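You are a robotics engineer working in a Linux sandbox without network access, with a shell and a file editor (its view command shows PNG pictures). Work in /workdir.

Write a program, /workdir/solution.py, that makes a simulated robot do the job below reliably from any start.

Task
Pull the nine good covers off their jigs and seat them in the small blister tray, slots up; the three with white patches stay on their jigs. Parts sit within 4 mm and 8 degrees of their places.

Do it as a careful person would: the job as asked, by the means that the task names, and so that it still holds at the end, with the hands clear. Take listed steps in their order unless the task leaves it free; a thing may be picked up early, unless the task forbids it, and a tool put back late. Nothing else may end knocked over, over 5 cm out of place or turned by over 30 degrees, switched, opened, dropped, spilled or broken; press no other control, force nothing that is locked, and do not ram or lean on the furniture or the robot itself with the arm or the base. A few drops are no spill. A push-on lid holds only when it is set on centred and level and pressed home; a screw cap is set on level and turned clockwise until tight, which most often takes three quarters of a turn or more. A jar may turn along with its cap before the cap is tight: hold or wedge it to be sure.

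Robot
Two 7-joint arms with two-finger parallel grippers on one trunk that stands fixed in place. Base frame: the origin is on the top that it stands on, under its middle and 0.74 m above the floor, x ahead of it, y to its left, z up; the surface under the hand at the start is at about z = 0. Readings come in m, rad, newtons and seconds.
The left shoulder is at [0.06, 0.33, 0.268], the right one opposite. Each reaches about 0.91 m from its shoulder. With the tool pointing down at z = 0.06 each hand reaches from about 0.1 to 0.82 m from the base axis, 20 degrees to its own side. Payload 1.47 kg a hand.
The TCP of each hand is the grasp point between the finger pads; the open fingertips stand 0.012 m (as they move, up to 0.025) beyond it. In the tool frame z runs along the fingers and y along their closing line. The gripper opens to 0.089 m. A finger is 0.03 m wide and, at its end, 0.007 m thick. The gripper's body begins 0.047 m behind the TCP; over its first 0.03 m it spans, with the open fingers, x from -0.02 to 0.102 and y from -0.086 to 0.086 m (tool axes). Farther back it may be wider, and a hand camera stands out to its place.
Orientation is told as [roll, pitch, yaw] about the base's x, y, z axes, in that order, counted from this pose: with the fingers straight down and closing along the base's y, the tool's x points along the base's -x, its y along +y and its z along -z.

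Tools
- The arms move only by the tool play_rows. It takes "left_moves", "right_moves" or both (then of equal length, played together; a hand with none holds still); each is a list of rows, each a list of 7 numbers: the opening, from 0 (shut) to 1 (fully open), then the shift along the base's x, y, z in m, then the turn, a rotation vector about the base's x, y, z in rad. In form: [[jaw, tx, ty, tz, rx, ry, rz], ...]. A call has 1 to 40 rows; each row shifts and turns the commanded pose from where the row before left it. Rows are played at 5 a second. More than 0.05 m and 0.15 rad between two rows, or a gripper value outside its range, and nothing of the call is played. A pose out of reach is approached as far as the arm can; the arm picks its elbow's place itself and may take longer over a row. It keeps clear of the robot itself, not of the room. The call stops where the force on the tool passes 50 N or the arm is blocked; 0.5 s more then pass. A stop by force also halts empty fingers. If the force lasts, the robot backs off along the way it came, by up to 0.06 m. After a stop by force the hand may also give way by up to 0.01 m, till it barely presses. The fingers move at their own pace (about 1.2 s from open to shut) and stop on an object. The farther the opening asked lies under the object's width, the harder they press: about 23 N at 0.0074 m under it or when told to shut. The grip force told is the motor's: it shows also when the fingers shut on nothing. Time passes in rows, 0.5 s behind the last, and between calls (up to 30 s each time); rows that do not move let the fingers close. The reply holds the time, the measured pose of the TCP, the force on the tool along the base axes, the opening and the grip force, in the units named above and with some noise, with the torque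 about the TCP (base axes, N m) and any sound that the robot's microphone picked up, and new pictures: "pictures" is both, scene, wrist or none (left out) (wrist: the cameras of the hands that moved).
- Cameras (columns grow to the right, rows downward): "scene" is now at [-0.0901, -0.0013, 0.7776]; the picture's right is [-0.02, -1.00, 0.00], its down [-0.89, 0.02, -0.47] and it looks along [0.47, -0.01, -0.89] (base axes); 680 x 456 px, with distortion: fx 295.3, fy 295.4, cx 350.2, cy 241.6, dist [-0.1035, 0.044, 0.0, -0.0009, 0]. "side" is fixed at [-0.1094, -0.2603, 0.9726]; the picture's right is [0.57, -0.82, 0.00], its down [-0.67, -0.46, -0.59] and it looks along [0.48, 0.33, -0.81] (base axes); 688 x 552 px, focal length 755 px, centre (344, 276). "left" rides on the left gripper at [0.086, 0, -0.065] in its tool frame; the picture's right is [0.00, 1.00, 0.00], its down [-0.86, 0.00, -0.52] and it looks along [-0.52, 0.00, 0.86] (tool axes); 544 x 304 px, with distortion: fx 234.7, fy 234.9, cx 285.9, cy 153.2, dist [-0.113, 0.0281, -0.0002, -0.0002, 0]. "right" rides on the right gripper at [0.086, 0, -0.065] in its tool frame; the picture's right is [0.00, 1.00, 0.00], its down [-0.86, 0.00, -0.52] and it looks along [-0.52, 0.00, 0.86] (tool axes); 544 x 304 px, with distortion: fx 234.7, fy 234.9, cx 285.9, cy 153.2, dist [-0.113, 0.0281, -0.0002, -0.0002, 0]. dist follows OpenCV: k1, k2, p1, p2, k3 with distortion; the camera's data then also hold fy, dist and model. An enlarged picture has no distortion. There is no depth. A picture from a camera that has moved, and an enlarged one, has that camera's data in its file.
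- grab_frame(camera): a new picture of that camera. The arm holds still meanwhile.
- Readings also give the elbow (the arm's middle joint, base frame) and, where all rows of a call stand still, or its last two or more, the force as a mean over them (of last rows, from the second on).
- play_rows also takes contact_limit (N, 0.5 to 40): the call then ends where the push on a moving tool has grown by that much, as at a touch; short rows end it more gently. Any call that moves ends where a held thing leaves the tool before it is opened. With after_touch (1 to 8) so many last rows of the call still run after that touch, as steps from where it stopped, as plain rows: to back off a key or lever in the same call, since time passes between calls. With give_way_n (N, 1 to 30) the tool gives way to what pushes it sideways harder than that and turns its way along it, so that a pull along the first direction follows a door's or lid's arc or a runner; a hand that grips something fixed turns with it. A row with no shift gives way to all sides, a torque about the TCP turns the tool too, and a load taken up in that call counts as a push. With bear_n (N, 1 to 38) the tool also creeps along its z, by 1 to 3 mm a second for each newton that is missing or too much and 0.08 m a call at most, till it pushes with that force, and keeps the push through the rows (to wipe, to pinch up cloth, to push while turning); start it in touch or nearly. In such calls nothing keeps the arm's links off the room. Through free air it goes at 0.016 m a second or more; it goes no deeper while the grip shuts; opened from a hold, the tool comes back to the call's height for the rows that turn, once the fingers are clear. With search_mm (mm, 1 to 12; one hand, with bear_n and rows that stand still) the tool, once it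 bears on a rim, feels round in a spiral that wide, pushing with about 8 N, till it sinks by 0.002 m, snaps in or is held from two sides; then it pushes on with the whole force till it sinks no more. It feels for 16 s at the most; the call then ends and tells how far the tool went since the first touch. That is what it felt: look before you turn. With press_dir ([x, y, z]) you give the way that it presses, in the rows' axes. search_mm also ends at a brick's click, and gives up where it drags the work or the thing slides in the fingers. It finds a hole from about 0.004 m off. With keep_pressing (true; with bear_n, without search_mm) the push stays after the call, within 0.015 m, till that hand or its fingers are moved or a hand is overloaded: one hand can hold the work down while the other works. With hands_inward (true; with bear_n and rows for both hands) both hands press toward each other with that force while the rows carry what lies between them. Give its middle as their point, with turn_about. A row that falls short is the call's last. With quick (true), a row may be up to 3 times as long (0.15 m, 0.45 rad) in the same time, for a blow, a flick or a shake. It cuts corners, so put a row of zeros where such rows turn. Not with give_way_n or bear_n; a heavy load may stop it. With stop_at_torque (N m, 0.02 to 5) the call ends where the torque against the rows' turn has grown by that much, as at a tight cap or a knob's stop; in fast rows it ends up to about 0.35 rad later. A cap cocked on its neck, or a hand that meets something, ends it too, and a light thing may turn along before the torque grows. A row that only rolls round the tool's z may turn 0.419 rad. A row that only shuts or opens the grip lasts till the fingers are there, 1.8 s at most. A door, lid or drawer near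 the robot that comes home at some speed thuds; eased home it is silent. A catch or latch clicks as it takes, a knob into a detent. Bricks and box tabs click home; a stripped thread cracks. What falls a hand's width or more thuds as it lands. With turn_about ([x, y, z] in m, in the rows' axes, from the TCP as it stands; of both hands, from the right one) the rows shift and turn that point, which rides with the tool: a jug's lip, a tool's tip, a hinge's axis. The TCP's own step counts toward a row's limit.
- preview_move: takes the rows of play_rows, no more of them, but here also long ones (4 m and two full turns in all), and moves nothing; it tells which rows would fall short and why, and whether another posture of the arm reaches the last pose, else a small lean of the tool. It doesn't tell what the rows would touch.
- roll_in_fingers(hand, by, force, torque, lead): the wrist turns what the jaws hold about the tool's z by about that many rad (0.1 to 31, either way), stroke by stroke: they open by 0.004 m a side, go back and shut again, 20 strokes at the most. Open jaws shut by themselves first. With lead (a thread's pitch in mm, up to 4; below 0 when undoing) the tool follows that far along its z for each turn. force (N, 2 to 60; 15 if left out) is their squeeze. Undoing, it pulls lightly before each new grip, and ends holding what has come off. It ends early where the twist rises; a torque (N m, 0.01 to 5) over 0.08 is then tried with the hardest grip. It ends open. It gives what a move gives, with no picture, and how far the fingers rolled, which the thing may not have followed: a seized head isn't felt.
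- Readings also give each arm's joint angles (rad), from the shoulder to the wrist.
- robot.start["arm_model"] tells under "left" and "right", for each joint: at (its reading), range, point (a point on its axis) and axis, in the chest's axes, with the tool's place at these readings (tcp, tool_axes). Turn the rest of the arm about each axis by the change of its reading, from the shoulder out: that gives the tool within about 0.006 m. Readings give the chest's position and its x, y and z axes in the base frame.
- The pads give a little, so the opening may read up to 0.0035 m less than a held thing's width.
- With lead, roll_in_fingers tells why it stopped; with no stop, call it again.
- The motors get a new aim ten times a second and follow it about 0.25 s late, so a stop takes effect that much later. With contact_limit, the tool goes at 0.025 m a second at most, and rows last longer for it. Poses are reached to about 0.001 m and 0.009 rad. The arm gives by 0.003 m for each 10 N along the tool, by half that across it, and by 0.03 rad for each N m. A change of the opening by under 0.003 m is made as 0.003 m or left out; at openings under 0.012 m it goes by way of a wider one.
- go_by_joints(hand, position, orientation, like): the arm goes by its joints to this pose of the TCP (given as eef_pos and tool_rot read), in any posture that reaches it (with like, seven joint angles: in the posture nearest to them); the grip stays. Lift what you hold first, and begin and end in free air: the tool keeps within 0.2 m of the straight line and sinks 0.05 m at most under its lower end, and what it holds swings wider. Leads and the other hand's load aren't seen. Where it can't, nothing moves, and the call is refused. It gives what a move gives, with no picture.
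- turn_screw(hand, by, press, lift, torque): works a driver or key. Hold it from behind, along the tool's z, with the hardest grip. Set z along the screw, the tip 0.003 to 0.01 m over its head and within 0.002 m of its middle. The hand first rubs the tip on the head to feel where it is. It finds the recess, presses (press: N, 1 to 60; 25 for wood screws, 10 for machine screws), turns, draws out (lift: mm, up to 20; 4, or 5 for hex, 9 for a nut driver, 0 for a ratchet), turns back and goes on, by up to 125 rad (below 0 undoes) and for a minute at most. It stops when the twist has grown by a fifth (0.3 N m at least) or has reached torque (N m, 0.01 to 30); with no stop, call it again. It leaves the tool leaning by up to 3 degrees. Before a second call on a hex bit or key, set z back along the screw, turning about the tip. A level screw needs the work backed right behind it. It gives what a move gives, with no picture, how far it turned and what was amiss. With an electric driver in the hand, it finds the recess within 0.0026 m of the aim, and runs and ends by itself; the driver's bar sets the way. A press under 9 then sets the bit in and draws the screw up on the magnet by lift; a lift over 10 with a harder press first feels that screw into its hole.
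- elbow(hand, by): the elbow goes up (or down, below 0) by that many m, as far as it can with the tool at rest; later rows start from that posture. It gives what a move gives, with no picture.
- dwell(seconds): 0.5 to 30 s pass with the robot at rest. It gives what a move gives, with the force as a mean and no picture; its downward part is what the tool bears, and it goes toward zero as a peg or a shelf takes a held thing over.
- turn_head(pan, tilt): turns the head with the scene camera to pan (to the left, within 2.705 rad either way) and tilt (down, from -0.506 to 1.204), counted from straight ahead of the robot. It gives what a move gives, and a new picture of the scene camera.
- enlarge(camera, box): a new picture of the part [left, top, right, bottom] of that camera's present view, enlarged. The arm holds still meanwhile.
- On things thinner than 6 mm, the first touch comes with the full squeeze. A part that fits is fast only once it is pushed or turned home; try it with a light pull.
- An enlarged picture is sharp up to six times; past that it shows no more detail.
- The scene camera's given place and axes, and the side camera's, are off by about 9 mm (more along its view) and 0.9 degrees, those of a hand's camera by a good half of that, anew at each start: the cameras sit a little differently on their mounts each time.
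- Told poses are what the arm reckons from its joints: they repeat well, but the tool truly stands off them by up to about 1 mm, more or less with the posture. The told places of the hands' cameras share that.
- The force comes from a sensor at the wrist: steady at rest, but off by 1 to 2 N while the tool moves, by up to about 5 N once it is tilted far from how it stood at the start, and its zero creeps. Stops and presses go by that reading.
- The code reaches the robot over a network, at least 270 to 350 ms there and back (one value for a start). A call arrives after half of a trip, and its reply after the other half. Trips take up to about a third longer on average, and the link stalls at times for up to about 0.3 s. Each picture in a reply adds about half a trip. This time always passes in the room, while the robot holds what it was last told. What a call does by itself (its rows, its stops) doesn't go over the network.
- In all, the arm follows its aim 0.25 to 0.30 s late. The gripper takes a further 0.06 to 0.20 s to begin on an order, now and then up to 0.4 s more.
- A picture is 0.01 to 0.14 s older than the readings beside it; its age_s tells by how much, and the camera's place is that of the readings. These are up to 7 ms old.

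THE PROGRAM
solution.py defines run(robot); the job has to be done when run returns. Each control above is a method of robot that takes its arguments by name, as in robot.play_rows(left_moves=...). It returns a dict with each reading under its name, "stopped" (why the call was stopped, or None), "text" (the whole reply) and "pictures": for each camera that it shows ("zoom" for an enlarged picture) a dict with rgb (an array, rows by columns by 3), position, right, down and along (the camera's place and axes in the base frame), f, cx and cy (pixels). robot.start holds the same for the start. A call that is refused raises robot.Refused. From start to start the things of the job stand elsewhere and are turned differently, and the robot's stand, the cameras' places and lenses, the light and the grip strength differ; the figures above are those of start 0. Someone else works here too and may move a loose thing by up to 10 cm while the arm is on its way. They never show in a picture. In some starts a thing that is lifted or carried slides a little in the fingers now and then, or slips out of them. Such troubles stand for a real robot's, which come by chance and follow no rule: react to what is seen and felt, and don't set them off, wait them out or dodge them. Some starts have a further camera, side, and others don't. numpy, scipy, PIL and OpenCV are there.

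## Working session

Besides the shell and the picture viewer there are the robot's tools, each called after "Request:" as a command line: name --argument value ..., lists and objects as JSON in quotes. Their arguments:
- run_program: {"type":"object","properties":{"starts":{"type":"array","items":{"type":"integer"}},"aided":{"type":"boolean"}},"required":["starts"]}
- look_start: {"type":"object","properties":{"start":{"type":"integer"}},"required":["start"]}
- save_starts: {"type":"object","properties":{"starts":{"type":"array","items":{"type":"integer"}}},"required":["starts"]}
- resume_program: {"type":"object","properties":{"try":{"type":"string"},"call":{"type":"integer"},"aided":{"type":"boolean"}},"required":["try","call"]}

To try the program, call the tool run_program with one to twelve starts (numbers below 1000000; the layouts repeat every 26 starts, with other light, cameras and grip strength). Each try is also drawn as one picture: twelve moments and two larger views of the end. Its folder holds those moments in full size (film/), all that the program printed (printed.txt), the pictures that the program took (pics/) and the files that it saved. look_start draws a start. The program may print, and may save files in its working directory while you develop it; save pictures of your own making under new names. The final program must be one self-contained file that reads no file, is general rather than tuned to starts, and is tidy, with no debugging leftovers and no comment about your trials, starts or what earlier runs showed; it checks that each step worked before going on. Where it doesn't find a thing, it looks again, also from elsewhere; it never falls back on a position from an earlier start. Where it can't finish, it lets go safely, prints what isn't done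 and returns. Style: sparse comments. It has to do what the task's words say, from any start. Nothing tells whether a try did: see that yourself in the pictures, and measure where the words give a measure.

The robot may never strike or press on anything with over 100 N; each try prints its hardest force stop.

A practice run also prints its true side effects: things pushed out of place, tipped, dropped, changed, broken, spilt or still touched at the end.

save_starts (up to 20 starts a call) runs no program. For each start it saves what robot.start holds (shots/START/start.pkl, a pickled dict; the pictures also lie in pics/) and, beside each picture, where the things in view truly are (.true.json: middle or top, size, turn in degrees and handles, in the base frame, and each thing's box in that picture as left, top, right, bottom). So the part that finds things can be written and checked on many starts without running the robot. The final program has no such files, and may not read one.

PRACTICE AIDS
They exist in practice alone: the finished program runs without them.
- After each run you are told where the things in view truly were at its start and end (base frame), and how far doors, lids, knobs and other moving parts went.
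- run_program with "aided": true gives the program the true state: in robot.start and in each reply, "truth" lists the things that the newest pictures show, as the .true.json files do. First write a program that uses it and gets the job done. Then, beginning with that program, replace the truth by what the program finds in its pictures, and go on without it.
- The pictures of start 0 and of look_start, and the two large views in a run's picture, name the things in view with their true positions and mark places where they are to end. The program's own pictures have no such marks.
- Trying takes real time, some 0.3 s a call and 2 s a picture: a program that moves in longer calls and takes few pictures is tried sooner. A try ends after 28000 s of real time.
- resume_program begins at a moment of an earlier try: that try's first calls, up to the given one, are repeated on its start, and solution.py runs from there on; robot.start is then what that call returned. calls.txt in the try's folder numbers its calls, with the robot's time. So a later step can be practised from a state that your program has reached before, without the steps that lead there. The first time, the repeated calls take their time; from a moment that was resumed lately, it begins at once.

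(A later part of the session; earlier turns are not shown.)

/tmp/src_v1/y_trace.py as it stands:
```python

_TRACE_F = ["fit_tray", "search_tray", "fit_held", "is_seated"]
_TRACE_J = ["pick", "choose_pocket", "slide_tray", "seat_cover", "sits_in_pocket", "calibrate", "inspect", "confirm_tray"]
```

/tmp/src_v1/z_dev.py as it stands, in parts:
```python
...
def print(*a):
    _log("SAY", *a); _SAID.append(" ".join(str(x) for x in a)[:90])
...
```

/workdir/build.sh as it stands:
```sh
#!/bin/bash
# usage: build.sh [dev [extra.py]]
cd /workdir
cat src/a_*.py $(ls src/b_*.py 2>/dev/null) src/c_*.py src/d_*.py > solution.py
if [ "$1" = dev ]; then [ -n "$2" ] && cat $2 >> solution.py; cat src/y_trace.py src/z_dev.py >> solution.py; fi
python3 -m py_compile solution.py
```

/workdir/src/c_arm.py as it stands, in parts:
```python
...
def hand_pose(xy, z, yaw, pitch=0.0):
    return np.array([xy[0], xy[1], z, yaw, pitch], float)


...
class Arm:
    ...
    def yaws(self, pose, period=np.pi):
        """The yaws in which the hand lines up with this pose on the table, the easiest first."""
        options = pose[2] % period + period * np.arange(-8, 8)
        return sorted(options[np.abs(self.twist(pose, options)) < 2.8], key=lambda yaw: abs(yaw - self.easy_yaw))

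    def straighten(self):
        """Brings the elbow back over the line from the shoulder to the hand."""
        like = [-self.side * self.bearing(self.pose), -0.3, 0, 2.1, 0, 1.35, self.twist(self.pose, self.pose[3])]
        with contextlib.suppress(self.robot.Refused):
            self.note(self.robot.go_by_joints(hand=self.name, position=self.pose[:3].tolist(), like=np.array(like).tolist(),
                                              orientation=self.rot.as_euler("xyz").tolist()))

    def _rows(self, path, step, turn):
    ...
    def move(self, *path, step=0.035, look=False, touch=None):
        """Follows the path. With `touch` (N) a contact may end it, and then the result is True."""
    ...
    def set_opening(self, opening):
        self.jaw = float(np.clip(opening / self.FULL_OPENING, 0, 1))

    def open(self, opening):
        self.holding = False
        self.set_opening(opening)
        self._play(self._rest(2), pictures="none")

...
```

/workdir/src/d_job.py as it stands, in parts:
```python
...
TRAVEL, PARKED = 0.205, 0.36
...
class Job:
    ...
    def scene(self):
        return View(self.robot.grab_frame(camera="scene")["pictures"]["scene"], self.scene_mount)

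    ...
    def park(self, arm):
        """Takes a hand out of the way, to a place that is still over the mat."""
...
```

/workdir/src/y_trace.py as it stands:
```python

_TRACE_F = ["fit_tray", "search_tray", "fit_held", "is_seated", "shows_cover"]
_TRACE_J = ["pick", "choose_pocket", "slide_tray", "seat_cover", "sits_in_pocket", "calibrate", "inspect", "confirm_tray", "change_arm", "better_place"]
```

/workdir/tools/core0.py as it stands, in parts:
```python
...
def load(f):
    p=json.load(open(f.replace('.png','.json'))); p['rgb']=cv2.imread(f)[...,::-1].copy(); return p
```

```bash
cd /workdir && grep -n -B14 -A6 "SAY a cover slipped" runs/012_start37/log.txt | cut -c1-330; echo; echo ==== 49; tail -22 runs/012_start49/log.txt | cut -c1-260; echo ==== 29; tail -18 runs/012_start29/log.txt | cut -c1-260
```

```text
99-  120.8 seat_cover() -> None
100-  128.0   #71 r 29 [0.3719, -0.0993, 0.3004] [0.0, -0.003, -1.567] F [-0.1, 0.3, -0.1] op 0.0336 J [0.56, -0.31, 0.07, 2.14, 0.02, 1.31, -0.96]  
101-  129.1   #72 go_by_joints {hand=right, position=(0.3719, -0.0993, 0.3004), like=(0.6369, -0.3000, 0.0000, 2.1000, 0.0000, 1.3500, -0.9377), orientation=(0.0000, -0.0030, -1.5670)} -> [0.3717, -0.0994, 0.3001] [0.0, -0.003, -1.571] J [0.62, -0.31, 0.02, 2.15, 0.0, 1.31, -0.94] 
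102-  132.1   #74 r 9 [0.3295, 0.1207, 0.1887] [0.0, -0.002, -1.321] F [0.0, 0.4, 0.0] op 0.0448 J [0.8, 0.22, 0.25, 1.88, -0.06, 1.04, -0.74] PIC 
103-  133.4   #75 r 1 [0.331, 0.1203, 0.1658] [0.0, 0.0, -1.323] F [-0.1, 0.4, -0.3] op 0.0448 J [0.8, 0.25, 0.25, 1.92, -0.08, 0.98, -0.74]  
104-  135.3   #76 r 5 [0.3308, 0.1198, 0.1436] [-0.002, -0.002, -1.321] F [-0.1, 0.2, -0.1] op 0.0448 J [0.8, 0.28, 0.25, 1.95, -0.09, 0.93, -0.73]  
105-  137.1   #77 r 2 [0.3305, 0.1198, 0.1439] [0.0, -0.002, -1.323] F [-0.3, 0.3, 0.0] op 0.0248 J [0.8, 0.28, 0.25, 1.95, -0.09, 0.92, -0.73]  
106-  137.1 pick([ 0.3299  0.1201 -1.3212], 0.1387) -> True
107-  139.3   #78 r 6 [0.3303, 0.12, 0.1784] [0.0, 0.0, -1.321] F [-0.1, 0.4, 0.0] op 0.0248 J [0.79, 0.24, 0.26, 1.9, -0.07, 1.01, -0.74]   heard: pop
108-  142.2   #80 r 12 [0.2083, -0.0157, 0.1685] [0.001, -0.003, -1.416] F [0.0, 0.4, 0.0] op 0.0 J [0.86, -0.35, 0.26, 2.56, 0.11, 0.92, -0.68] PIC STOP stopped in row 9 (right hand): the held thing left the tool; the commanded pose is now the measured one
109-  142.2       TRUE good cover [0.288, 0.013, 0.012] -90.0 tilt 90 [0.0, 0.025]
110-  143.8   #81 r 3 [0.2083, -0.0156, 0.1686] [0.003, -0.002, -1.414] F [0.0, 0.3, -0.1] op 0.0 J [0.86, -0.35, 0.26, 2.56, 0.11, 0.92, -0.68]  
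111-  143.8 choose_pocket RAISED Dropped a cover slipped from the fingers
112-  143.8 seat_cover RAISED Dropped a cover slipped from the fingers
113:  143.8 SAY a cover slipped from the fingers
114-  143.8 SAY LOOSE [ 0.208 -0.016]
115-  146.6   #83 r 8 [0.3706, -0.0001, 0.3299] [-0.005, 0.002, -1.571] F [0.2, 0.3, -0.1] op 0.0 J [0.7, -0.09, 0.11, 1.84, 0.01, 1.39, -0.77]  
116-  146.6   #84 enlarge {camera=scene, box=(220, 165, 440, 335)}
117-  149.9   #86 r 8 [0.167, -0.0215, 0.2049] [0.002, 0.344, -1.419] F [0.0, 0.2, 0.1] op 0.0 J [0.96, -0.72, 0.18, 2.8, 0.44, 0.81, -0.88] PIC 
118-  149.9 fit_tray(View, [ 0.1674 -0.0213  1.7285]) -> ([ 0.1675 -0.0212  1.7285], [0.132 0.486])
119-  149.9 is_seated(View, [ 0.1675 -0.0212  1.7285], 0) -> False

==== 49
  288.1 is_seated(View, [ 0.1802 -0.0279  1.5598], 8) -> True
  288.1 seat_cover() -> None
  288.1 slide_tray(f) -> False
  288.1 slide_tray(f) -> False
  291.2   #163 r 8 [0.1797, -0.0285, 0.2049] [0.0, 0.354, -1.585] F [-0.4, 0.9, -0.5] op 0.0336 J [1.0, -0.75, 0.12, 2.84, 0.35, 0.76, -0.67] PIC 
  291.2 fit_tray(View, [ 0.1802 -0.0279  1.5598]) -> ([ 0.1797 -0.0285  1.5598], [0.164 0.324])
  291.2 is_seated(View, [ 0.1797 -0.0285  1.5598], 0) -> False
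  291.2 is_seated(View, [ 0.1797 -0.0285  1.5598], 1) -> True
  291.2 is_seated(View, [ 0.1797 -0.0285  1.5598], 2) -> True
  291.2 is_seated(View, [ 0.1797 -0.0285  1.5598], 3) -> True
  291.2 is_seated(View, [ 0.1797 -0.0285  1.5598], 4) -> True
  291.2 is_seated(View, [ 0.1797 -0.0285  1.5598], 5) -> True
  291.2 is_seated(View, [ 0.1797 -0.0285  1.5598], 6) -> False
  291.2 is_seated(View, [ 0.1797 -0.0285  1.5598], 7) -> True
  291.2 is_seated(View, [ 0.1797 -0.0285  1.5598], 8) -> True
  294.5   #165 r 8 [0.2206, -0.1096, 0.0903] [0.0, -0.002, -1.578] F [0.0, 1.2, -0.5] op 0.0336 J [0.83, -0.45, 0.13, 2.9, 0.09, 0.68, -0.69] PIC 
  294.5 is_seated(View, [ 0.1797 -0.0285  1.5598], 0) -> True
  298.2   #167 r 12 [0.1371, -0.1093, 0.0899] [-0.003, 0.001, -1.586] F [-0.3, 0.9, -0.4] op 0.0336 J [0.99, -0.66, 0.31, 3.02, 0.27, 0.77, -0.52] PIC 
  298.2 is_seated(View, [ 0.1797 -0.0285  1.5598], 6) -> True
  298.2 inspect() -> None
  301.9   #169 r 12 [0.3711, -0.0502, 0.3004] [-0.002, 0.0, -1.571] F [0.1, 1.3, -0.4] op 0.0336 J [0.74, -0.2, -0.01, 2.05, -0.0, 1.3, -0.84]  
  301.9 SAY 9 of 9 covers are seated
==== 29
  405.0   #210 l 8 [0.1993, 0.0553, 0.2053] [-0.007, 0.347, 1.054] F [-0.2, 0.0, -0.4] op 0.0336 J [0.97, -0.68, -0.06, 2.75, 0.34, 0.95, -1.35] PIC 
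  405.0 fit_tray(View, [0.1999 0.0555 1.0496]) -> ([0.1995 0.0554 1.0448], [0.162 0.331])
  405.0 is_seated(View, [0.1995 0.0554 1.0448], 0) -> True
  405.0 is_seated(View, [0.1995 0.0554 1.0448], 1) -> True
  405.0 is_seated(View, [0.1995 0.0554 1.0448], 2) -> False
  405.0 is_seated(View, [0.1995 0.0554 1.0448], 3) -> True
  405.0 is_seated(View, [0.1995 0.0554 1.0448], 4) -> True
  405.0 is_seated(View, [0.1995 0.0554 1.0448], 5) -> True
  405.0 is_seated(View, [0.1995 0.0554 1.0448], 6) -> True
  405.0 is_seated(View, [0.1995 0.0554 1.0448], 7) -> True
  405.0 is_seated(View, [0.1995 0.0554 1.0448], 8) -> False
  408.5   #212 l 8 [0.2764, 0.1042, 0.0899] [0.007, 0.002, 1.042] F [-0.6, 0.6, 0.5] op 0.0336 J [0.8, -0.28, 0.0, 2.77, 0.01, 0.65, -1.3] PIC 
  408.5 is_seated(View, [0.1995 0.0554 1.0448], 2) -> True
  412.3   #214 l 12 [0.204, 0.1469, 0.0899] [-0.002, 0.002, 1.042] F [-0.5, 0.7, 0.4] op 0.0336 J [0.85, -0.65, 0.07, 3.03, 0.06, 0.75, -1.24] PIC 
  412.3 is_seated(View, [0.1995 0.0554 1.0448], 8) -> True
  412.3 inspect() -> None
  416.2   #216 l 12 [0.4209, 0.0662, 0.3005] [0.002, -0.001, 1.579] F [-0.4, -0.1, 0.5] op 0.0336 J [0.64, -0.11, -0.0, 1.95, 0.0, 1.3, -0.93]  
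  416.2 SAY 9 of 9 covers are seated
```

```bash
cd /workdir && for s in 44 51; do echo == $s; grep -n "confirm_tray() -> False" -B5 runs/012_start$s/log.txt | sed -n 1,16p | cut -c1-230; done; echo; grep "fit_tray" runs/012_start44/log.txt | awk '{print $1, $(NF-1), $NF}' | head -24 | tr '\n' ';'; echo; grep -n "False\|None)\|preview" runs/012_start29/log.txt | grep -v "is_seated" | cut -c1-250; ls runs/012_start44/pics | tail -4
```

```text
== 44
254-  293.6   #162 r 6 [0.4105, -0.2691, 0.1769] [0.0, -0.007, -1.267] F [0.3, 0.0, -0.3] op 0.0248 J [0.56, -0.35, -0.37, 2.52, -0.16, 0.95, -1.57]   heard: pop
255-  298.7   #164 r 19 [0.1323, 0.0582, 0.0894] [0.002, 0.003, -1.627] F [0.1, 0.2, -0.5] op 0.0243 J [0.87, -0.01, 0.52, 2.5, 0.01, 0.65, -0.14] PIC 
256-  298.7       TRUE good cover [0.133, 0.057, 0.07] -93.0 tilt 1 [0.054, 0.086]
257-  298.7 choose_pocket() -> (8, [ 0.1324  0.059   0.0401 -1.6246 -0.    ])
258-  298.7 fit_tray(View, [ 0.1697 -0.0241  1.517 ], 0.0040) -> ([ 0.1691 -0.0237  1.517 ], [0.119 0.057])
259:  298.7 confirm_tray() -> False
--
263-  301.8 seat_cover() -> View
264-  305.0   #168 r 8 [0.1317, 0.0587, 0.0883] [0.0, 0.003, -1.623] F [0.3, -0.3, -0.6] op 0.0243 J [0.83, -0.01, 0.56, 2.5, 0.01, 0.64, -0.14] PIC 
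265-  305.0       TRUE good cover [0.132, 0.058, 0.069] -93.0 tilt 1 [0.053, 0.085]
266-  305.0 choose_pocket() -> (8, [ 0.1326  0.0586  0.0401 -1.623  -0.    ])
267-  305.0 fit_tray(View, [ 0.17   -0.0245  1.5186], 0.0040) -> ([ 0.1691 -0.0236  1.5186], [0.119 0.04 ])
268:  305.0 confirm_tray() -> False
--
272-  308.2 seat_cover() -> View
273-  311.3   #172 r 8 [0.1311, 0.059, 0.0893] [0.005, 0.004, -1.621] F [0.1, -0.1, -0.9] op 0.0243 J [0.84, -0.01, 0.55, 2.5, 0.0, 0.65, -0.13] PIC 
== 51
275-  293.2   #155 r 21 [0.2299, 0.273, 0.0884] [0.0, 0.0, -2.021] F [-0.3, 0.0, -0.1] op 0.0248 J [0.85, 0.77, 0.61, 1.48, -0.48, 1.04, 0.45] PIC 
276-  293.2       TRUE good cover [0.229, 0.272, 0.069] -116.0 tilt 0 [0.053, 0.084]
277-  293.2 choose_pocket() -> (8, [ 0.2292  0.2733  0.0398 -2.0227 -0.    ])
278-  293.2 fit_held(View, [[291.5661 235.2287] [290.3793 276.5022]], [ 0.      0.     -0.0048  0.      0.      0.    ]) -> None
279-  293.2 fit_tray(View, [0.2314 0.1822 1.1189], 0.0040) -> ([0.2319 0.1826 1.1204], [0.119 0.053])
280:  293.2 confirm_tray() -> False
--
287-  306.0   #162 r 15 [0.2291, 0.2734, 0.0876] [0.002, 0.003, -2.018] F [-0.1, -0.1, -0.1] op 0.0245 J [1.18, 0.68, 0.15, 1.5, -0.12, 0.97, 0.24] PIC 
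288-  306.0       TRUE good cover [0.229, 0.273, 0.068] -116.0 tilt 0 [0.053, 0.084]
289-  306.0 choose_pocket() -> (8, [ 0.229   0.274   0.0398 -2.0227 -0.    ])
290-  306.0 fit_held(View, [[291.3833 235.2095] [290.3855 276.5156]], [ 0.      0.     -0.0048  0.      0.      0.    ]) -> None
291-  306.0 fit_tray(View, [0.2312 0.1829 1.1189], 0.0040) -> ([0.232  0.1826 1.1204], [0.119 0.047])
292:  306.0 confirm_tray() -> False
--
297-  314.2   #166 r 8 [0.2299, 0.2747, 0.0884] [0.0, 0.002, -2.023] F [0.0, 0.1, -0.1] op 0.0245 J [1.18, 0.68, 0.15, 1.49, -0.12, 0.98, 0.25] PIC 
298-  314.2       TRUE good cover [0.229, 0.274, 0.069] -116.0 tilt 0 [0.053, 0.085]

41.7 [0.214 0.486]);59.1 [0. 0.219]);69.5 [0.038 0.187]);87.7 0.34 ]);105.6 [0.014 0.181]);117.2 [0.027 0.198]);132.5 [0. 0.217]);142.9 [0.001 0.234]);157.7 [0.119 0.184]);168.4 [0.119 0.178]);183.9 [0.001 0.138]);194.5 [0.021 0.137]);211.7 [0.119 0.161]);222.3 [0.119 0.132]);238.7 [0.017 0.089]);249.2 [0.026 0.147]);266.1 [0.001 0.093]);277.9 [0.011 0.218]);298.7 [0.119 0.057]);301.8 [0.119 0.369]);305.0 0.04 ]);308.2 [0.119 0.373]);311.3 [0.119 0.059]);314.5 [0.119 0.371]);
16:   43.2   #24 preview left hand would fall short: row 2 (row 2: the arm is stretched; short by 0.01 m and 0.0 rad; no clear posture reaches the last pose from here; it does with the tool turne
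17:   43.2   #25 preview left hand would fall short: row 4 (row 4: the arm is stretched; short by 0.008 m and 0.035 rad; no clear posture reaches the last pose from here; it does with the tool tu
34:  109.5 slide_tray(f) -> False
225:  302.0 confirm_tray() -> False
235:  308.4 confirm_tray() -> False
243:  315.0 confirm_tray() -> False
316:  383.2 sits_in_pocket(8) -> False
344:  401.8 slide_tray(f) -> False
345:  401.8 slide_tray(f) -> False
314_right.json
314_right.png
316_right.json
316_right.png
```

```bash
cd /workdir && sed -n '219,252p;303,330p' runs/012_start29/log.txt | cut -c1-250; grep -n "fit_held.*None" -B3 runs/012_start45/log.txt runs/012_start49/log.txt | grep -v "TRUE\|choose" | cut -c1-200 | head -20
```

```text
  295.4 pick([ 0.4602 -0.0823  1.0466], 0.1397) -> True
  297.5   #151 l 6 [0.4605, -0.0814, 0.1788] [-0.007, 0.005, 1.049] F [-0.4, 0.2, 0.2] op 0.0244 J [0.75, 0.38, 0.06, 1.68, -0.02, 1.07, -1.28]  
  302.0   #153 l 16 [0.1216, 0.0076, 0.089] [0.002, 0.003, 1.044] F [-0.5, 0.4, 0.0] op 0.0244 J [1.04, -0.24, 0.36, 2.73, 0.14, 0.64, -0.83] PIC 
  302.0       TRUE good cover [0.121, 0.007, 0.068] -120.0 tilt 0 [0.053, 0.084]
  302.0 choose_pocket() -> (6, [ 0.1225  0.0066  0.0401  1.0456 -0.    ])
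  302.0 fit_tray(View, [0.1991 0.0558 1.0456], 0.0040) -> ([0.1994 0.0556 1.0456], [0.119 0.064])
  302.0 confirm_tray() -> False
  305.2   #155 l 8 [0.2001, 0.0559, 0.2048] [0.0, 0.347, 1.049] F [-0.4, -0.4, -0.4] op 0.0244 J [1.01, -0.68, -0.1, 2.75, 0.31, 0.95, -1.34] PIC 
  305.2       TRUE good cover [0.196, 0.05, 0.186] -120.0 tilt 20 [0.159, 0.212]
  305.2 fit_tray(View, [0.1991 0.0558 1.0456]) -> ([0.1995 0.0556 1.0456], [0.119 0.385])
  305.2 seat_cover() -> View
  308.4   #157 l 8 [0.122, 0.0057, 0.0894] [0.004, 0.0, 1.045] F [-0.6, 0.1, -0.2] op 0.0244 J [1.02, -0.23, 0.38, 2.72, 0.14, 0.64, -0.82] PIC 
  308.4       TRUE good cover [0.121, 0.005, 0.068] -120.0 tilt 0 [0.053, 0.084]
  308.4 choose_pocket() -> (6, [ 0.1228  0.0064  0.0401  1.0456 -0.    ])
  308.4 fit_held(View, [[293.7932 228.2979] [293.6642 271.8389]], [ 0.      0.     -0.0051  0.      0.      0.    ]) -> [-0.0006  0.0006 -0.0052 -0.0077  0.0123  0.0022]
  308.4 fit_tray(View, [0.1995 0.0556 1.0456], 0.0040) -> ([0.1994 0.0556 1.0456], [0.119 0.066])
  308.4 confirm_tray() -> False
  311.6   #159 l 8 [0.2001, 0.056, 0.2049] [-0.005, 0.354, 1.04] F [-0.2, -0.7, -0.5] op 0.0244 J [1.02, -0.68, -0.12, 2.75, 0.31, 0.94, -1.34] PIC 
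  311.6 fit_tray(View, [0.1995 0.0556 1.0456]) -> ([0.1994 0.0555 1.0456], [0.119 0.387])
  311.6 seat_cover() -> View
  315.0   #161 l 9 [0.1231, 0.0059, 0.089] [0.0, -0.016, 1.047] F [-0.6, 0.4, 0.1] op 0.0244 J [1.03, -0.22, 0.37, 2.71, 0.12, 0.65, -0.8] PIC 
  315.0       TRUE good cover [0.122, 0.006, 0.068] -120.0 tilt 1 [0.052, 0.085]
  315.0 choose_pocket() -> (6, [ 0.1234  0.0065  0.0402  1.0435 -0.0123])
  315.0 fit_tray(View, [0.1994 0.0555 1.0456], 0.0040) -> ([0.1997 0.0557 1.0456], [0.119 0.078])
  315.0 confirm_tray() -> False
  318.4   #163 l 9 [0.1996, 0.0561, 0.2055] [-0.003, 0.351, 1.044] F [0.0, -0.4, -0.7] op 0.0244 J [1.01, -0.68, -0.1, 2.75, 0.32, 0.95, -1.35] PIC 
  318.4 fit_tray(View, [0.1994 0.0555 1.0456]) -> ([0.1996 0.0551 1.0456], [0.119 0.384])
  318.4 seat_cover() -> View
  321.8   #165 l 9 [0.1641, 0.0754, 0.0892] [0.0, -0.014, 1.046] F [-0.6, 0.6, 0.0] op 0.0244 J [0.97, -0.43, 0.25, 2.89, 0.14, 0.69, -1.01] PIC 
  321.8       TRUE good cover [0.164, 0.075, 0.069] -120.0 tilt 1 [0.052, 0.085]
  321.8 choose_pocket() -> (7, [ 0.1643  0.0762  0.0402  1.0435 -0.0123])
  321.8 fit_tray(View, [0.1996 0.0551 1.0456], 0.0040) -> ([0.1994 0.0557 1.0488], [0.003 0.098])
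  321.8 confirm_tray() -> True
  323.8   #166 l 4 [0.1637, 0.077, 0.0573] [0.0, -0.014, 1.047] F [-0.6, 0.5, 0.2] op 0.0244 J [0.96, -0.31, 0.26, 2.92, 0.14, 0.54, -1.0]  
  372.8   #191 l 6 [0.4601, -0.1691, 0.1779] [-0.001, 0.0, 1.869] F [-0.7, 0.4, 0.2] op 0.0244 J [0.78, 0.64, 0.16, 1.3, -0.1, 1.21, -0.32]   heard: pop
  377.8   #193 l 18 [0.2031, 0.1468, 0.0881] [0.003, -0.004, 1.042] F [-0.5, 0.5, 0.5] op 0.0244 J [0.83, -0.64, 0.11, 3.03, 0.09, 0.75, -1.25] PIC 
  377.8       TRUE good cover [0.202, 0.146, 0.069] -120.0 tilt 1 [0.053, 0.085]
  377.8 choose_pocket() -> (8, [ 0.2036  0.1466  0.039   1.0464 -0.    ])
  377.8 fit_held(View, [[293.5562 231.9809] [292.3648 275.5258]], [ 0.     0.    -0.004  0.     0.     0.   ]) -> None
  377.8 fit_tray(View, [0.1992 0.0556 1.0464], 0.0040) -> ([0.1995 0.0556 1.0496], [0.018 0.088])
  377.8 confirm_tray() -> True
  379.8   #194 l 4 [0.2038, 0.1458, 0.0557] [-0.003, 0.002, 1.051] F [-0.4, 0.4, 0.4] op 0.0244 J [0.83, -0.49, 0.11, 3.07, 0.1, 0.56, -1.25]  
  381.9   #195 l 14 [0.2037, 0.1459, 0.0494] [-0.003, 0.002, 1.051] F [-0.8, 0.3, 0.6] op 0.0244 J [0.83, -0.45, 0.11, 3.07, 0.1, 0.52, -1.25]  STOP stopped in row 6 (left hand): the force on the tool changed by as much as was asked; the commanded po
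  383.2   #196 l 10 [0.2039, 0.1456, 0.0494] [0.0, 0.002, 1.051] F [-0.6, 0.3, 0.8] op 0.0244 J [0.83, -0.45, 0.11, 3.07, 0.1, 0.52, -1.25]  STOP stopped in row 2 (left hand): the force on the tool changed by as much as was asked; the commanded pose 
  383.2   #197 grab_frame {camera=left}
  383.2       TRUE small blister tray [0.2, 0.056, 0.008] 60.0 tilt 0 [0.0, 0.015]
  383.2       TRUE good cover [0.203, 0.145, 0.03] -120.0 tilt 0 [0.015, 0.046]
  383.2 sits_in_pocket(8) -> False
  385.4   #198 l 4 [0.2036, 0.1458, 0.0885] [0.005, 0.002, 1.049] F [-0.6, 0.5, 0.4] op 0.0244 J [0.83, -0.63, 0.1, 3.03, 0.09, 0.75, -1.25]  
  388.3   #200 l 8 [0.1996, 0.056, 0.2041] [-0.005, 0.345, 1.053] F [-0.1, -0.2, -0.5] op 0.0244 J [0.96, -0.68, -0.05, 2.75, 0.35, 0.95, -1.36] PIC 
  388.3 fit_tray(View, [0.1994 0.0555 1.048 ]) -> ([0.1997 0.0557 1.048 ], [0.119 0.385])
  388.3 seat_cover() -> View
  391.5   #202 l 8 [0.2038, 0.1467, 0.0884] [0.003, 0.001, 1.047] F [-0.6, 0.7, 0.3] op 0.0244 J [0.84, -0.63, 0.09, 3.03, 0.08, 0.75, -1.25] PIC 
  391.5       TRUE good cover [0.203, 0.146, 0.069] -120.0 tilt 1 [0.054, 0.085]
  391.5 choose_pocket() -> (8, [ 0.204   0.1467  0.039   1.048  -0.    ])
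  391.5 fit_held(View, [[293.4934 231.9569] [292.3168 275.2171]], [ 0.     0.    -0.004  0.     0.     0.   ]) -> None
  391.5 fit_tray(View, [0.1997 0.0557 1.048 ], 0.0040) -> ([0.1997 0.0557 1.0511], [0.018 0.092])
  391.5 confirm_tray() -> True
  393.5   #203 l 4 [0.2047, 0.1474, 0.0554] [0.003, 0.001, 1.047] F [-0.8, 0.9, 0.6] op 0.0244 J [0.83, -0.48, 0.09, 3.07, 0.08, 0.56, -1.25]  
  396.8   #204 l 14 [0.2045, 0.1472, 0.0408] [0.003, 0.001, 1.047] F [-0.3, 0.9, 0.9] op 0.0244 J [0.83, -0.4, 0.09, 3.07, 0.09, 0.48, -1.25]  STOP stopped in row 12 (left hand): the force on the tool changed by as much as was asked; the commanded po
  396.8   #205 grab_frame {camera=left}
  396.8       TRUE small blister tray [0.199, 0.056, 0.007] 60.0 tilt 0 [0.0, 0.015]
runs/012_start45/log.txt-115-  146.3   #80 r 13 [0.2068, 0.0558, 0.0883] [-0.002, 0.0, -1.438] F [0.1, 0.0, 0.0] op 0.0244 J [0.8, 0.05, 0.4, 2.44, -0.03, 0.66, -0.48] PIC 
runs/012_start45/log.txt:118:  146.3 fit_held(View, [[297.3371 224.6704] [294.8544 263.9535]], [ 0.      0.     -0.0044  0.      0.      0.    ]) -> None
--
runs/012_start45/log.txt-172-  197.6   #108 r 14 [0.1665, 0.0508, 0.0885] [0.0, -0.003, -1.438] F [-0.2, 0.1, -0.1] op 0.0244 J [0.71, -0.0, 0.59, 2.5, 0.0, 0.65, -0.4] PIC 
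runs/012_start45/log.txt:175:  197.6 fit_held(View, [[296.5321 225.7544] [295.3702 264.9451]], [ 0.      0.     -0.0048  0.      0.      0.    ]) -> None
--
runs/012_start45/log.txt:186:  202.9 fit_held(View, [[296.9692 225.702 ] [295.3434 264.9628]], [ 0.      0.     -0.0048  0.      0.      0.    ]) -> None
--
runs/012_start45/log.txt-262-  281.4   #153 r 21 [0.1243, 0.0459, 0.0883] [0.002, -0.004, -1.443] F [-0.1, 0.0, -0.2] op 0.0244 J [0.83, -0.06, 0.58, 2.54, 0.04, 0.65, -0.33] PIC 
runs/012_start45/log.txt:265:  281.4 fit_held(View, [[296.9327 223.9602] [294.8992 263.3591]], [ 0.      0.     -0.0052  0.      0.      0.    ]) -> None
--
runs/012_start49/log.txt-118-  143.5   #82 r 11 [0.2223, 0.0517, 0.0872] [-0.002, 0.004, -1.581] F [-0.5, 0.6, -0.4] op 0.0244 J [1.28, 0.05, -0.11, 2.43, 0.01, 0.65, -0.4] PIC 
runs/012_start49/log.txt:121:  143.5 fit_held(View, [[295.5184 233.5791] [295.1581 270.1912]], [ 0.      0.     -0.0038  0.      0.      0.    ]) -> None
--
runs/012_start49/log.txt:130:  148.8 fit_held(View, [[295.4612 233.4533] [295.3368 270.2384]], [ 0.      0.     -0.0038  0.      0.      0.    ]) -> None
--
runs/012_start49/log.txt:268:  283.4 fit_held(View, [[295.6397 233.4897] [295.1175 270.2515]], [ 0.      0.     -0.0043  0.      0.      0.    ]) -> None
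```

```bash
cd /workdir && python3 - <<'E'
import re,glob,numpy as np
np.set_printoptions(precision=4,suppress=True,linewidth=200)
# true offset of the held cover from the TCP, at each picture taken while holding
for d in sorted(glob.glob('runs/009*')+glob.glob('runs/01[02]*')):
    L=open(d+'/log.txt').read().split('\n'); out=[]
    for i,l in enumerate(L):
        m=re.search(r'#\d+ [lr] \d+ \[([^\]]*)\] \[([^\]]*)\].*op 0\.02[345].*PIC',l)
        if m and 'TRUE good' in L[i+1]:
            p=np.array(m.group(1).split(','),float); r=np.array(m.group(2).split(','),float)
            t=re.search(r'cover \[([^\]]*)\] (\S+) tilt (\d+)',L[i+1]); c=np.array(t.group(1).split(','),float)
            if abs(r[1])<0.1 and c[2]>0.05:
                dd=c-p; h=np.array([np.cos(r[2]),np.sin(r[2])])
                out.append((round(1000*dd[:2]@h),round(1000*dd[2]),int(t.group(3))))
    o=np.array(out); med=np.median(o,0)
    print(d[5:],len(o),med,[tuple(map(int,x)) for x in o if abs(x[0])>2 or abs(x[1]-med[1])>2 or x[2]>2])
E
ls runs/008_start0/pics | head -40; cat runs/008_start0/log.txt | grep -n "TRUE\|PIC\|enlarge" | cut -c1-170 | head -60
```

```text
009_start0 9 [  0. -20.   0.] []
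009_start15 9 [ -1. -21.   0.] []
009_start21 9 [ -1. -20.   0.] [(-1, -17, 1), (-1, -16, 1), (-3, -17, 1)]
010_start27 10 [  0.  -20.    0.5] []
010_start28 9 [ -1. -20.   0.] []
010_start32 27 [ -1. -17.   1.] [(-3, -18, 1), (-3, -17, 0), (-3, -18, 0), (-3, -18, 0), (-3, -18, 1)]
010_start37 8 [  0. -20.   0.] []
010_start39 9 [  0. -20.   0.] []
010_start45 0 nan []
010_start49 6 [  0.  -20.5   0. ] []
010_start51 7 [  0. -20.   0.] []
010_start55 9 [ -1. -20.   0.] []
010_start60 9 [ -1. -20.   0.] [(-1, -17, 1)]
010_start64 9 [ -1. -20.   1.] [(-1, -16, 2)]
010_start69 9 [  0. -21.   0.] []
012_start29 13 [  0. -21.   0.] []
012_start32 9 [  1. -22.   0.] []
012_start37 8 [  0. -20.   0.] [(0, -17, 1)]
012_start44 22 [  1. -20.   0.] []
012_start45 9 [  1. -21.   0.] []
012_start47 9 [ -1. -21.   0.] []
012_start49 9 [  1. -20.   1.] [(1, -17, 1)]
012_start51 24 [  1.  -20.    0.5] []
000_left.json
000_left.png
000_right.json
000_right.png
000_scene.json
000_scene.png
000_side.json
000_side.png
001_zoom.json
001_zoom.png
002_zoom.json
002_zoom.png
007_left.json
007_left.png
009_left.json
009_left.png
012_left.json
012_left.png
015_left.json
015_left.png
017_left.json
017_left.png
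020_left.json
020_left.png
023_left.json
023_left.png
030_left.json
030_left.png
032_zoom.json
032_zoom.png
041_zoom.json
041_zoom.png
046_zoom.json
046_zoom.png
051_zoom.json
051_zoom.png
056_zoom.json
056_zoom.png
061_zoom.json
061_zoom.png
1:    0.0   #1 enlarge {camera=scene, box=(172, 131, 342, 245)}
2:    0.0       TRUE small blister tray [0.187, 0.054, 0.008] -80.0 tilt 0 [0.0, 0.015]
3:    0.0   #2 enlarge {camera=scene, box=(284, 142, 454, 256)}
6:    9.0   #6 l 5 [0.4247, 0.1862, 0.2837] [0.0, 0.4, 0.168] F [0.3, 1.9, 0.1] op 0.0888 PIC 
7:   12.2   #8 l 8 [0.4246, -0.0353, 0.2828] [0.0, 0.4, 0.171] F [0.4, 2.0, 0.3] op 0.0888 PIC 
8:   16.4   #10 l 13 [0.405, -0.0107, 0.2819] [-0.005, 0.449, 1.567] F [-0.2, -0.9, -0.6] op 0.0888 PIC 
9:   19.4   #12 l 6 [0.4063, 0.1446, 0.279] [0.0, 0.006, 1.574] F [0.3, -0.1, 0.1] op 0.0888 PIC 
10:   23.3   #14 l 12 [0.4425, 0.0611, 0.2789] [0.002, -0.009, 2.873] F [0.1, 0.1, 0.0] op 0.0888 PIC 
12:   27.9   #16 l 11 [0.1839, 0.0516, 0.2051] [-0.003, 0.356, 1.745] F [-0.2, -0.7, -0.4] op 0.0888 PIC 
14:   31.1   #18 l 8 [0.3796, 0.0936, 0.191] [0.004, -0.005, 1.656] F [0.1, -0.1, -0.1] op 0.0447 PIC 
21:   42.7   #24 l 14 [0.2702, -0.1397, 0.0702] [0.002, 0.0, 1.569] F [0.0, -0.1, -0.3] op 0.0243 PIC 
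22:   42.7       TRUE good cover [0.27, -0.14, 0.046] -90.0 tilt 0 [0.031, 0.062]
23:   42.7   #25 enlarge {camera=left, box=(156, 130, 416, 304)}
29:   56.1   #32 enlarge {camera=left, box=(161, 83, 411, 223)}
30:   56.1       TRUE good cover [0.299, -0.207, 0.016] -95.0 tilt 0 [0.0, 0.031]
33:   62.0   #36 enlarge {camera=left, box=(161, 83, 411, 223)}
36:   67.4   #40 enlarge {camera=left, box=(161, 83, 411, 223)}
39:   73.5   #44 enlarge {camera=left, box=(161, 83, 411, 223)}
42:   79.9   #48 enlarge {camera=left, box=(161, 83, 411, 223)}
46:   92.1   #53 enlarge {camera=left, box=(161, 83, 411, 223)}
47:   98.3   #55 l 21 [0.38, 0.0069, 0.1911] [0.001, 0.0, 2.117] F [0.3, -0.1, 0.0] op 0.0447 PIC 
56:  114.7   #64 l 11 [0.4587, 0.0943, 0.1918] [0.001, -0.002, 2.024] F [0.1, 0.2, -0.4] op 0.0447 PIC 
57:  114.7       TRUE good cover [0.184, 0.262, 0.012] -116.0 tilt 90 [0.0, 0.025]
66:  131.1   #73 l 12 [0.3782, 0.2695, 0.1918] [-0.002, 0.0, 1.815] F [-0.2, 0.0, 0.0] op 0.0447 PIC 
67:  131.1       TRUE good cover [0.2, 0.078, 0.027] -4.0 tilt 90 [0.015, 0.04]
78:  149.3   #84 l 8 [0.3793, -0.1709, 0.1906] [0.004, -0.005, 1.11] F [0.3, 0.0, -0.5] op 0.0447 PIC 
79:  149.3       TRUE good cover [0.432, 0.008, 0.052] 166.0 tilt 90 [0.016, 0.088]
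88:  165.0   #93 l 8 [0.4591, 0.1816, 0.1904] [0.004, 0.005, 1.707] F [0.3, -0.2, 0.0] op 0.0447 PIC 
89:  165.0       TRUE good cover [0.323, 0.095, 0.013] -64.0 tilt 112 [-0.004, 0.031]
98:  183.5   #102 l 18 [0.459, -0.083, 0.1917] [0.005, -0.002, 1.051] F [0.0, 0.0, 0.0] op 0.0447 PIC 
99:  183.5       TRUE good cover [0.177, 0.05, 0.031] -3.0 tilt 180 [0.015, 0.046]
100:  183.5       TRUE good cover [0.201, 0.079, 0.027] -5.0 tilt 90 [0.015, 0.04]
112:  203.1   #114 enlarge {camera=scene, box=(220, 165, 440, 335)}
113:  203.1       TRUE good cover [0.315, -0.097, 0.013] -176.0 tilt 112 [-0.004, 0.031]
numpy/_core/fromnumeric.py:3860: RuntimeWarning: Mean of empty slice.
  return _methods._mean(a, axis=axis, dtype=dtype,
numpy/_core/_methods.py:144: RuntimeWarning: invalid value encountered in scalar divide
  ret = ret.dtype.type(ret / rcount)
```

```bash
cd /workdir && ls runs/012_start32/pics | sed -n 1,60p | tr '\n' ' '; ls runs/012_start37/pics | sed -n 30,80p | tr '\n' ' '; cat tools/mont.py; python3 - <<'E'
import json,glob
j=json.load(open(glob.glob('/workdir/shots/0/pics/*scene.true.json')[0])); j=j if isinstance(j,list) else j.get('things',j)
seen=set()
for t in j:
    if t['name'] not in seen: seen.add(t['name']); print(t)
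E
```

```text
000_left.json 000_left.png 000_right.json 000_right.png 000_scene.json 000_scene.png 000_side.json 000_side.png 001_zoom.json 001_zoom.png 002_zoom.json 002_zoom.png 003_zoom.json 003_zoom.png 004_zoom.json 004_zoom.png 014_right.json 014_right.png 017_right.json 017_right.png 019_right.json 019_right.png 022_right.json 022_right.png 024_right.json 024_right.png 027_right.json 027_right.png 030_right.json 030_right.png 037_right.json 037_right.png 044_right.json 044_right.png 047_right.json 047_right.png 050_right.json 050_right.png 054_right.json 054_right.png 057_right.json 057_right.png 060_right.json 060_right.png 071_right.json 071_right.png 074_right.json 074_right.png 081_right.json 081_right.png 086_zoom.json 086_zoom.png 088_right.json 088_right.png 091_right.json 091_right.png 098_right.json 098_right.png 102_right.json 102_right.png 028_right.png 037_right.json 037_right.png 042_right.json 042_right.png 045_right.json 045_right.png 048_right.json 048_right.png 050_right.json 050_right.png 062_right.json 062_right.png 064_right.json 064_right.png 072_right.json 072_right.png 077_right.json 077_right.png 080_right.json 080_right.png 083_right.json 083_right.png 085_right.json 085_right.png 088_right.json 088_right.png 095_right.json 095_right.png 102_right.json 102_right.png 107_zoom.json 107_zoom.png 109_right.json 109_right.png 111_right.json 111_right.png 114_right.json 114_right.png 117_right.json 117_right.png 119_right.json 119_right.png 126_right.json 126_right.png 130_right.json 130_right.png 133_right.json 133_right.png 136_right.json 136_right.png import sys,cv2,numpy as np
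out,cols,sc=sys.argv[1],int(sys.argv[2]),float(sys.argv[3])
ims=[cv2.imread(f) for f in sys.argv[4:]]
ims=[cv2.resize(i,None,fx=sc,fy=sc,interpolation=cv2.INTER_CUBIC if sc>1 else cv2.INTER_AREA) for i in ims]
H=max(i.shape[0] for i in ims);W=max(i.shape[1] for i in ims)
rows=(len(ims)+cols-1)//cols
M=np.zeros((rows*H,cols*W,3),np.uint8)
for k,i in enumerate(ims):
    M[k//cols*H:k//cols*H+i.shape[0],k%cols*W:k%cols*W+i.shape[1]]=i
    cv2.putText(M,sys.argv[4+k].split('/')[-1],(k%cols*W+3,k//cols*H+12),0,0.4,(0,255,255),1)
cv2.imwrite(out,M)
{'name': 'small blister tray', 'centre': [0.187, 0.054, 0.008], 'size': [0.258, 0.133, 0.015], 'yaw': -80.0, 'tilt': 0, 'foot_top_z': [0.0, 0.015], 'box': [272, 258, 372, 322]}
{'name': 'good cover', 'centre': [0.38, 0.27, 0.124], 'size': [0.072, 0.025, 0.031], 'yaw': -76.0, 'tilt': 0, 'foot_top_z': [0.108, 0.139], 'box': [224, 199, 254, 217]}
{'name': 'patchy cover', 'centre': [0.38, 0.182, 0.124], 'size': [0.072, 0.025, 0.031], 'yaw': -112.0, 'tilt': 0, 'foot_top_z': [0.108, 0.139], 'box': [257, 198, 285, 217]}
{'name': 'trial jig', 'centre': [0.46, 0.182, 0.086], 'size': [0.066, 0.02, 0.1], 'yaw': -82.0, 'tilt': 0, 'foot_top_z': [0.036, 0.136], 'box': [275, 178, 282, 203]}
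```

```bash
cd /workdir && python3 tools/mont.py /tmp/m.png 2 0.95 runs/012_start32/pics/086_zoom.png runs/012_start37/pics/107_zoom.png runs/012_start32/pics/088_right.png runs/012_start37/pics/109_right.png $(ls runs/008_start0/pics/*zoom.png | tail -1) runs/012_start32/pics/017_right.png
```

```text
(no output)
```

View /tmp/m.png

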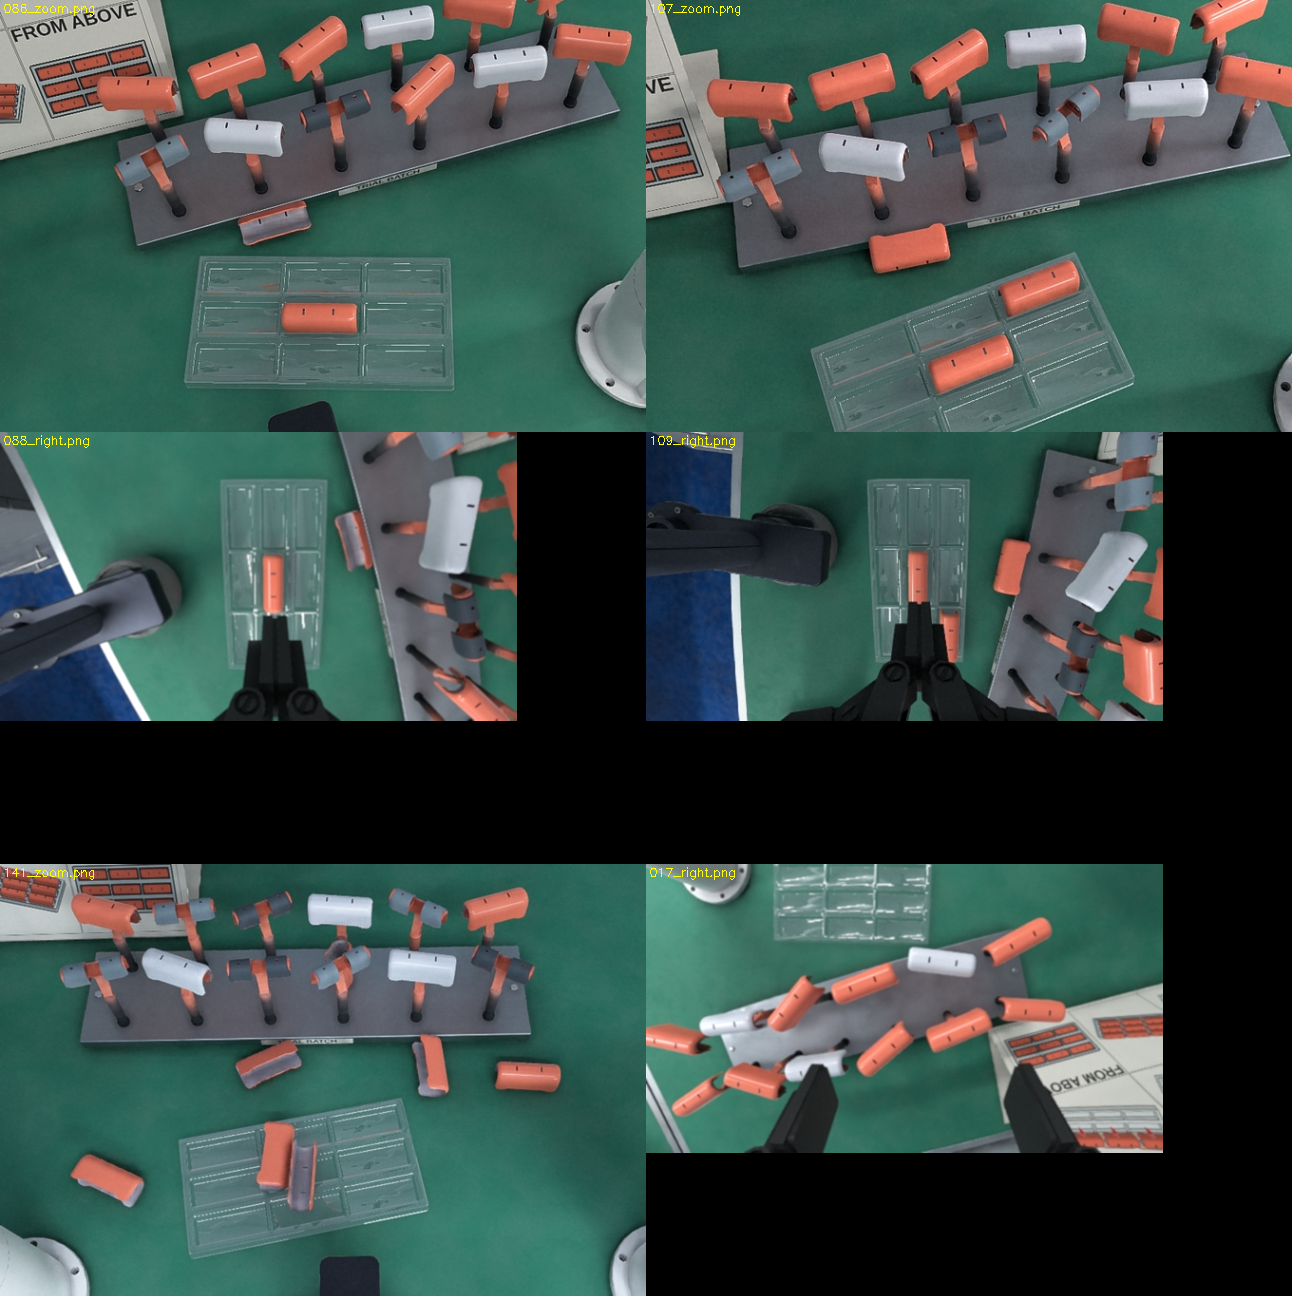

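```bash
cd /workdir && cat > /tmp/x_hand.py <<'E'

def run(robot):
    job = Job(robot)
    L, R = job.arm, job.other
    job.park(L)
    r = robot.turn_head(pan=0.0, tilt=0.1)
    shots = []
    for yaw, op in ((-np.pi / 2, 0.089), (-np.pi, 0.089), (-np.pi, 0.072), (-np.pi, 0.033)):
        R.set_opening(op)
        R.move(hand_pose((0.38, -0.02), 0.6, yaw))
        R.open(op)
        r = robot.enlarge(camera="scene", box=[200, 80, 500, 380])
        shots.append((R.pose.copy(), op, r["pictures"]["zoom"]))
    robot.turn_head(pan=0.0, tilt=1.08)
    R.move(hand_pose((0.40, 0.0), 0.3, -np.pi / 2))
    R.straighten()
    out = {}
    for xy in ((0.25, -0.17), (0.25, 0.0), (0.17, 0.0), (0.24, 0.17)):
        for yaw in R.yaws(np.r_[xy, 0.0], np.pi / 4):
            for pitch in (-0.45, 0.75, 0.95):
                path = [hand_pose(xy, TRAVEL, yaw), hand_pose(xy, TRAVEL, yaw, pitch), hand_pose(xy, 0.025, yaw, pitch)]
                rows = [row for row, _ in R._rows(path, 0.4, 0.8)]
                out[xy, round(float(np.degrees(yaw))), pitch] = robot._r.preview_move(right_moves=rows)["text"]
    _pickle.dump((shots, out), open("hand.pkl", "wb"))
E
./build.sh dev /tmp/x_hand.py
```

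```text
(no output)
```

Request:
run_program --starts '[0]' --aided true

```text
start 0: the program ran to its end; ended at 10 s after 4 calls; force stops 0; side effects: none; picture: runs/013_start0/film.png
truly, at the start (base frame, m): small blister tray middle [0.187, 0.054, 0.008], turned -80.0 degrees; good cover middle [0.38, 0.27, 0.124], turned -76.0 degrees; good cover middle [0.38, 0.094, 0.124], turned -85.0 degrees; good cover middle [0.38, 0.006, 0.124], turned -59.0 degrees; good cover middle [0.38, -0.17, 0.124], turned -117.0 degrees; good cover middle [0.46, 0.27, 0.124], turned -108.0 degrees; good cover middle [0.46, 0.182, 0.124], turned -82.0 degrees; good cover middle [0.46, 0.094, 0.124], turned -64.0 degrees; good cover middle [0.46, -0.082, 0.124], turned -120.0 degrees; good cover middle [0.46, -0.17, 0.124], turned -73.0 degrees; patchy cover middle [0.38, 0.182, 0.124], turned -112.0 degrees; patchy cover middle [0.38, -0.082, 0.124], turned -99.0 degrees; trial jig middle [0.46, 0.182, 0.086], turned -82.0 degrees; trial jig middle [0.38, 0.182, 0.086], turned -112.0 degrees; trial jig middle [0.38, -0.082, 0.086], turned -99.0 degrees; trial jig middle [0.46, 0.27, 0.086], turned -108.0 degrees
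truly, at the end (base frame, m): small blister tray middle [0.187, 0.054, 0.008], turned -80.0 degrees; good cover middle [0.38, 0.27, 0.124], turned -76.0 degrees; good cover middle [0.38, 0.094, 0.124], turned -85.0 degrees; good cover middle [0.38, 0.006, 0.124], turned -59.0 degrees; good cover middle [0.38, -0.17, 0.124], turned -117.0 degrees; good cover middle [0.46, 0.27, 0.124], turned -108.0 degrees; good cover middle [0.46, 0.182, 0.124], turned -82.0 degrees; good cover middle [0.46, 0.094, 0.124], turned -64.0 degrees; good cover middle [0.46, -0.082, 0.124], turned -120.0 degrees; good cover middle [0.46, -0.17, 0.124], turned -73.0 degrees; trial jig middle [0.38, 0.27, 0.086], turned -76.0 degrees; trial jig middle [0.46, 0.27, 0.086], turned -108.0 degrees; patchy cover middle [0.38, 0.182, 0.124], turned -112.0 degrees; trial jig middle [0.38, 0.182, 0.086], turned -112.0 degrees; leaflet middle [0.611, 0.412, 0.133], turned -89.0 degrees; patchy cover middle [0.38, -0.082, 0.124], turned -99.0 degrees
Traceback (most recent call last):
  File "solution.py", line 1214, in run
    try: _run(_Proxy(robot))
         ~~~~^^^^^^^^^^^^^^^
  File "solution.py", line 1136, in run
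    R.move(hand_pose((0.38, -0.02), 0.6, yaw))
    ~~~~~~^^^^^^^^^^^^^^^^^^^^^^^^^^^^^^^^^^^^
  File "solution.py", line 527, in move
    raise Trouble(f"the {self.name} hand fell short of its aim")
<run_path>.Trouble: the right hand fell short of its aim
```

```bash
cd /workdir && head -8 runs/013_start0/log.txt | cut -c1-300; sed -i 's/(0.38, -0.02), 0.6, yaw/(0.33, -0.05), 0.45, yaw/; s/tilt=0.1)/tilt=0.45)/' /tmp/x_hand.py && ./build.sh dev /tmp/x_hand.py
```

```text
    4.4   #2 l 15 [0.2886, 0.5224, 0.36] [0.0, 0.0, 1.239] F [0.0, 0.3, -0.1] op 0.0888 J [0.47, -0.91, -0.66, 2.16, -0.52, 1.74, -1.98]  
    6.4   #3 turn_head {pan=0.0000, tilt=0.1000}
    6.4       TRUE small blister tray [0.187, 0.054, 0.008] -80.0 tilt 0 [0.0, 0.015]
   10.3   #4 r 14 [0.3793, -0.0305, 0.5598] [-0.002, 0.002, -1.355] F [0.0, -0.1, -0.2] op 0.0888 J [0.77, 0.4, -0.05, 0.42, 0.03, 2.32, -1.04]  
   10.3 Traceback (most recent call last):
  File "solution.py", line 1214, in run
    try: _run(_Proxy(robot))
         ~~~~^^^^^^^^^^^^^^^
```

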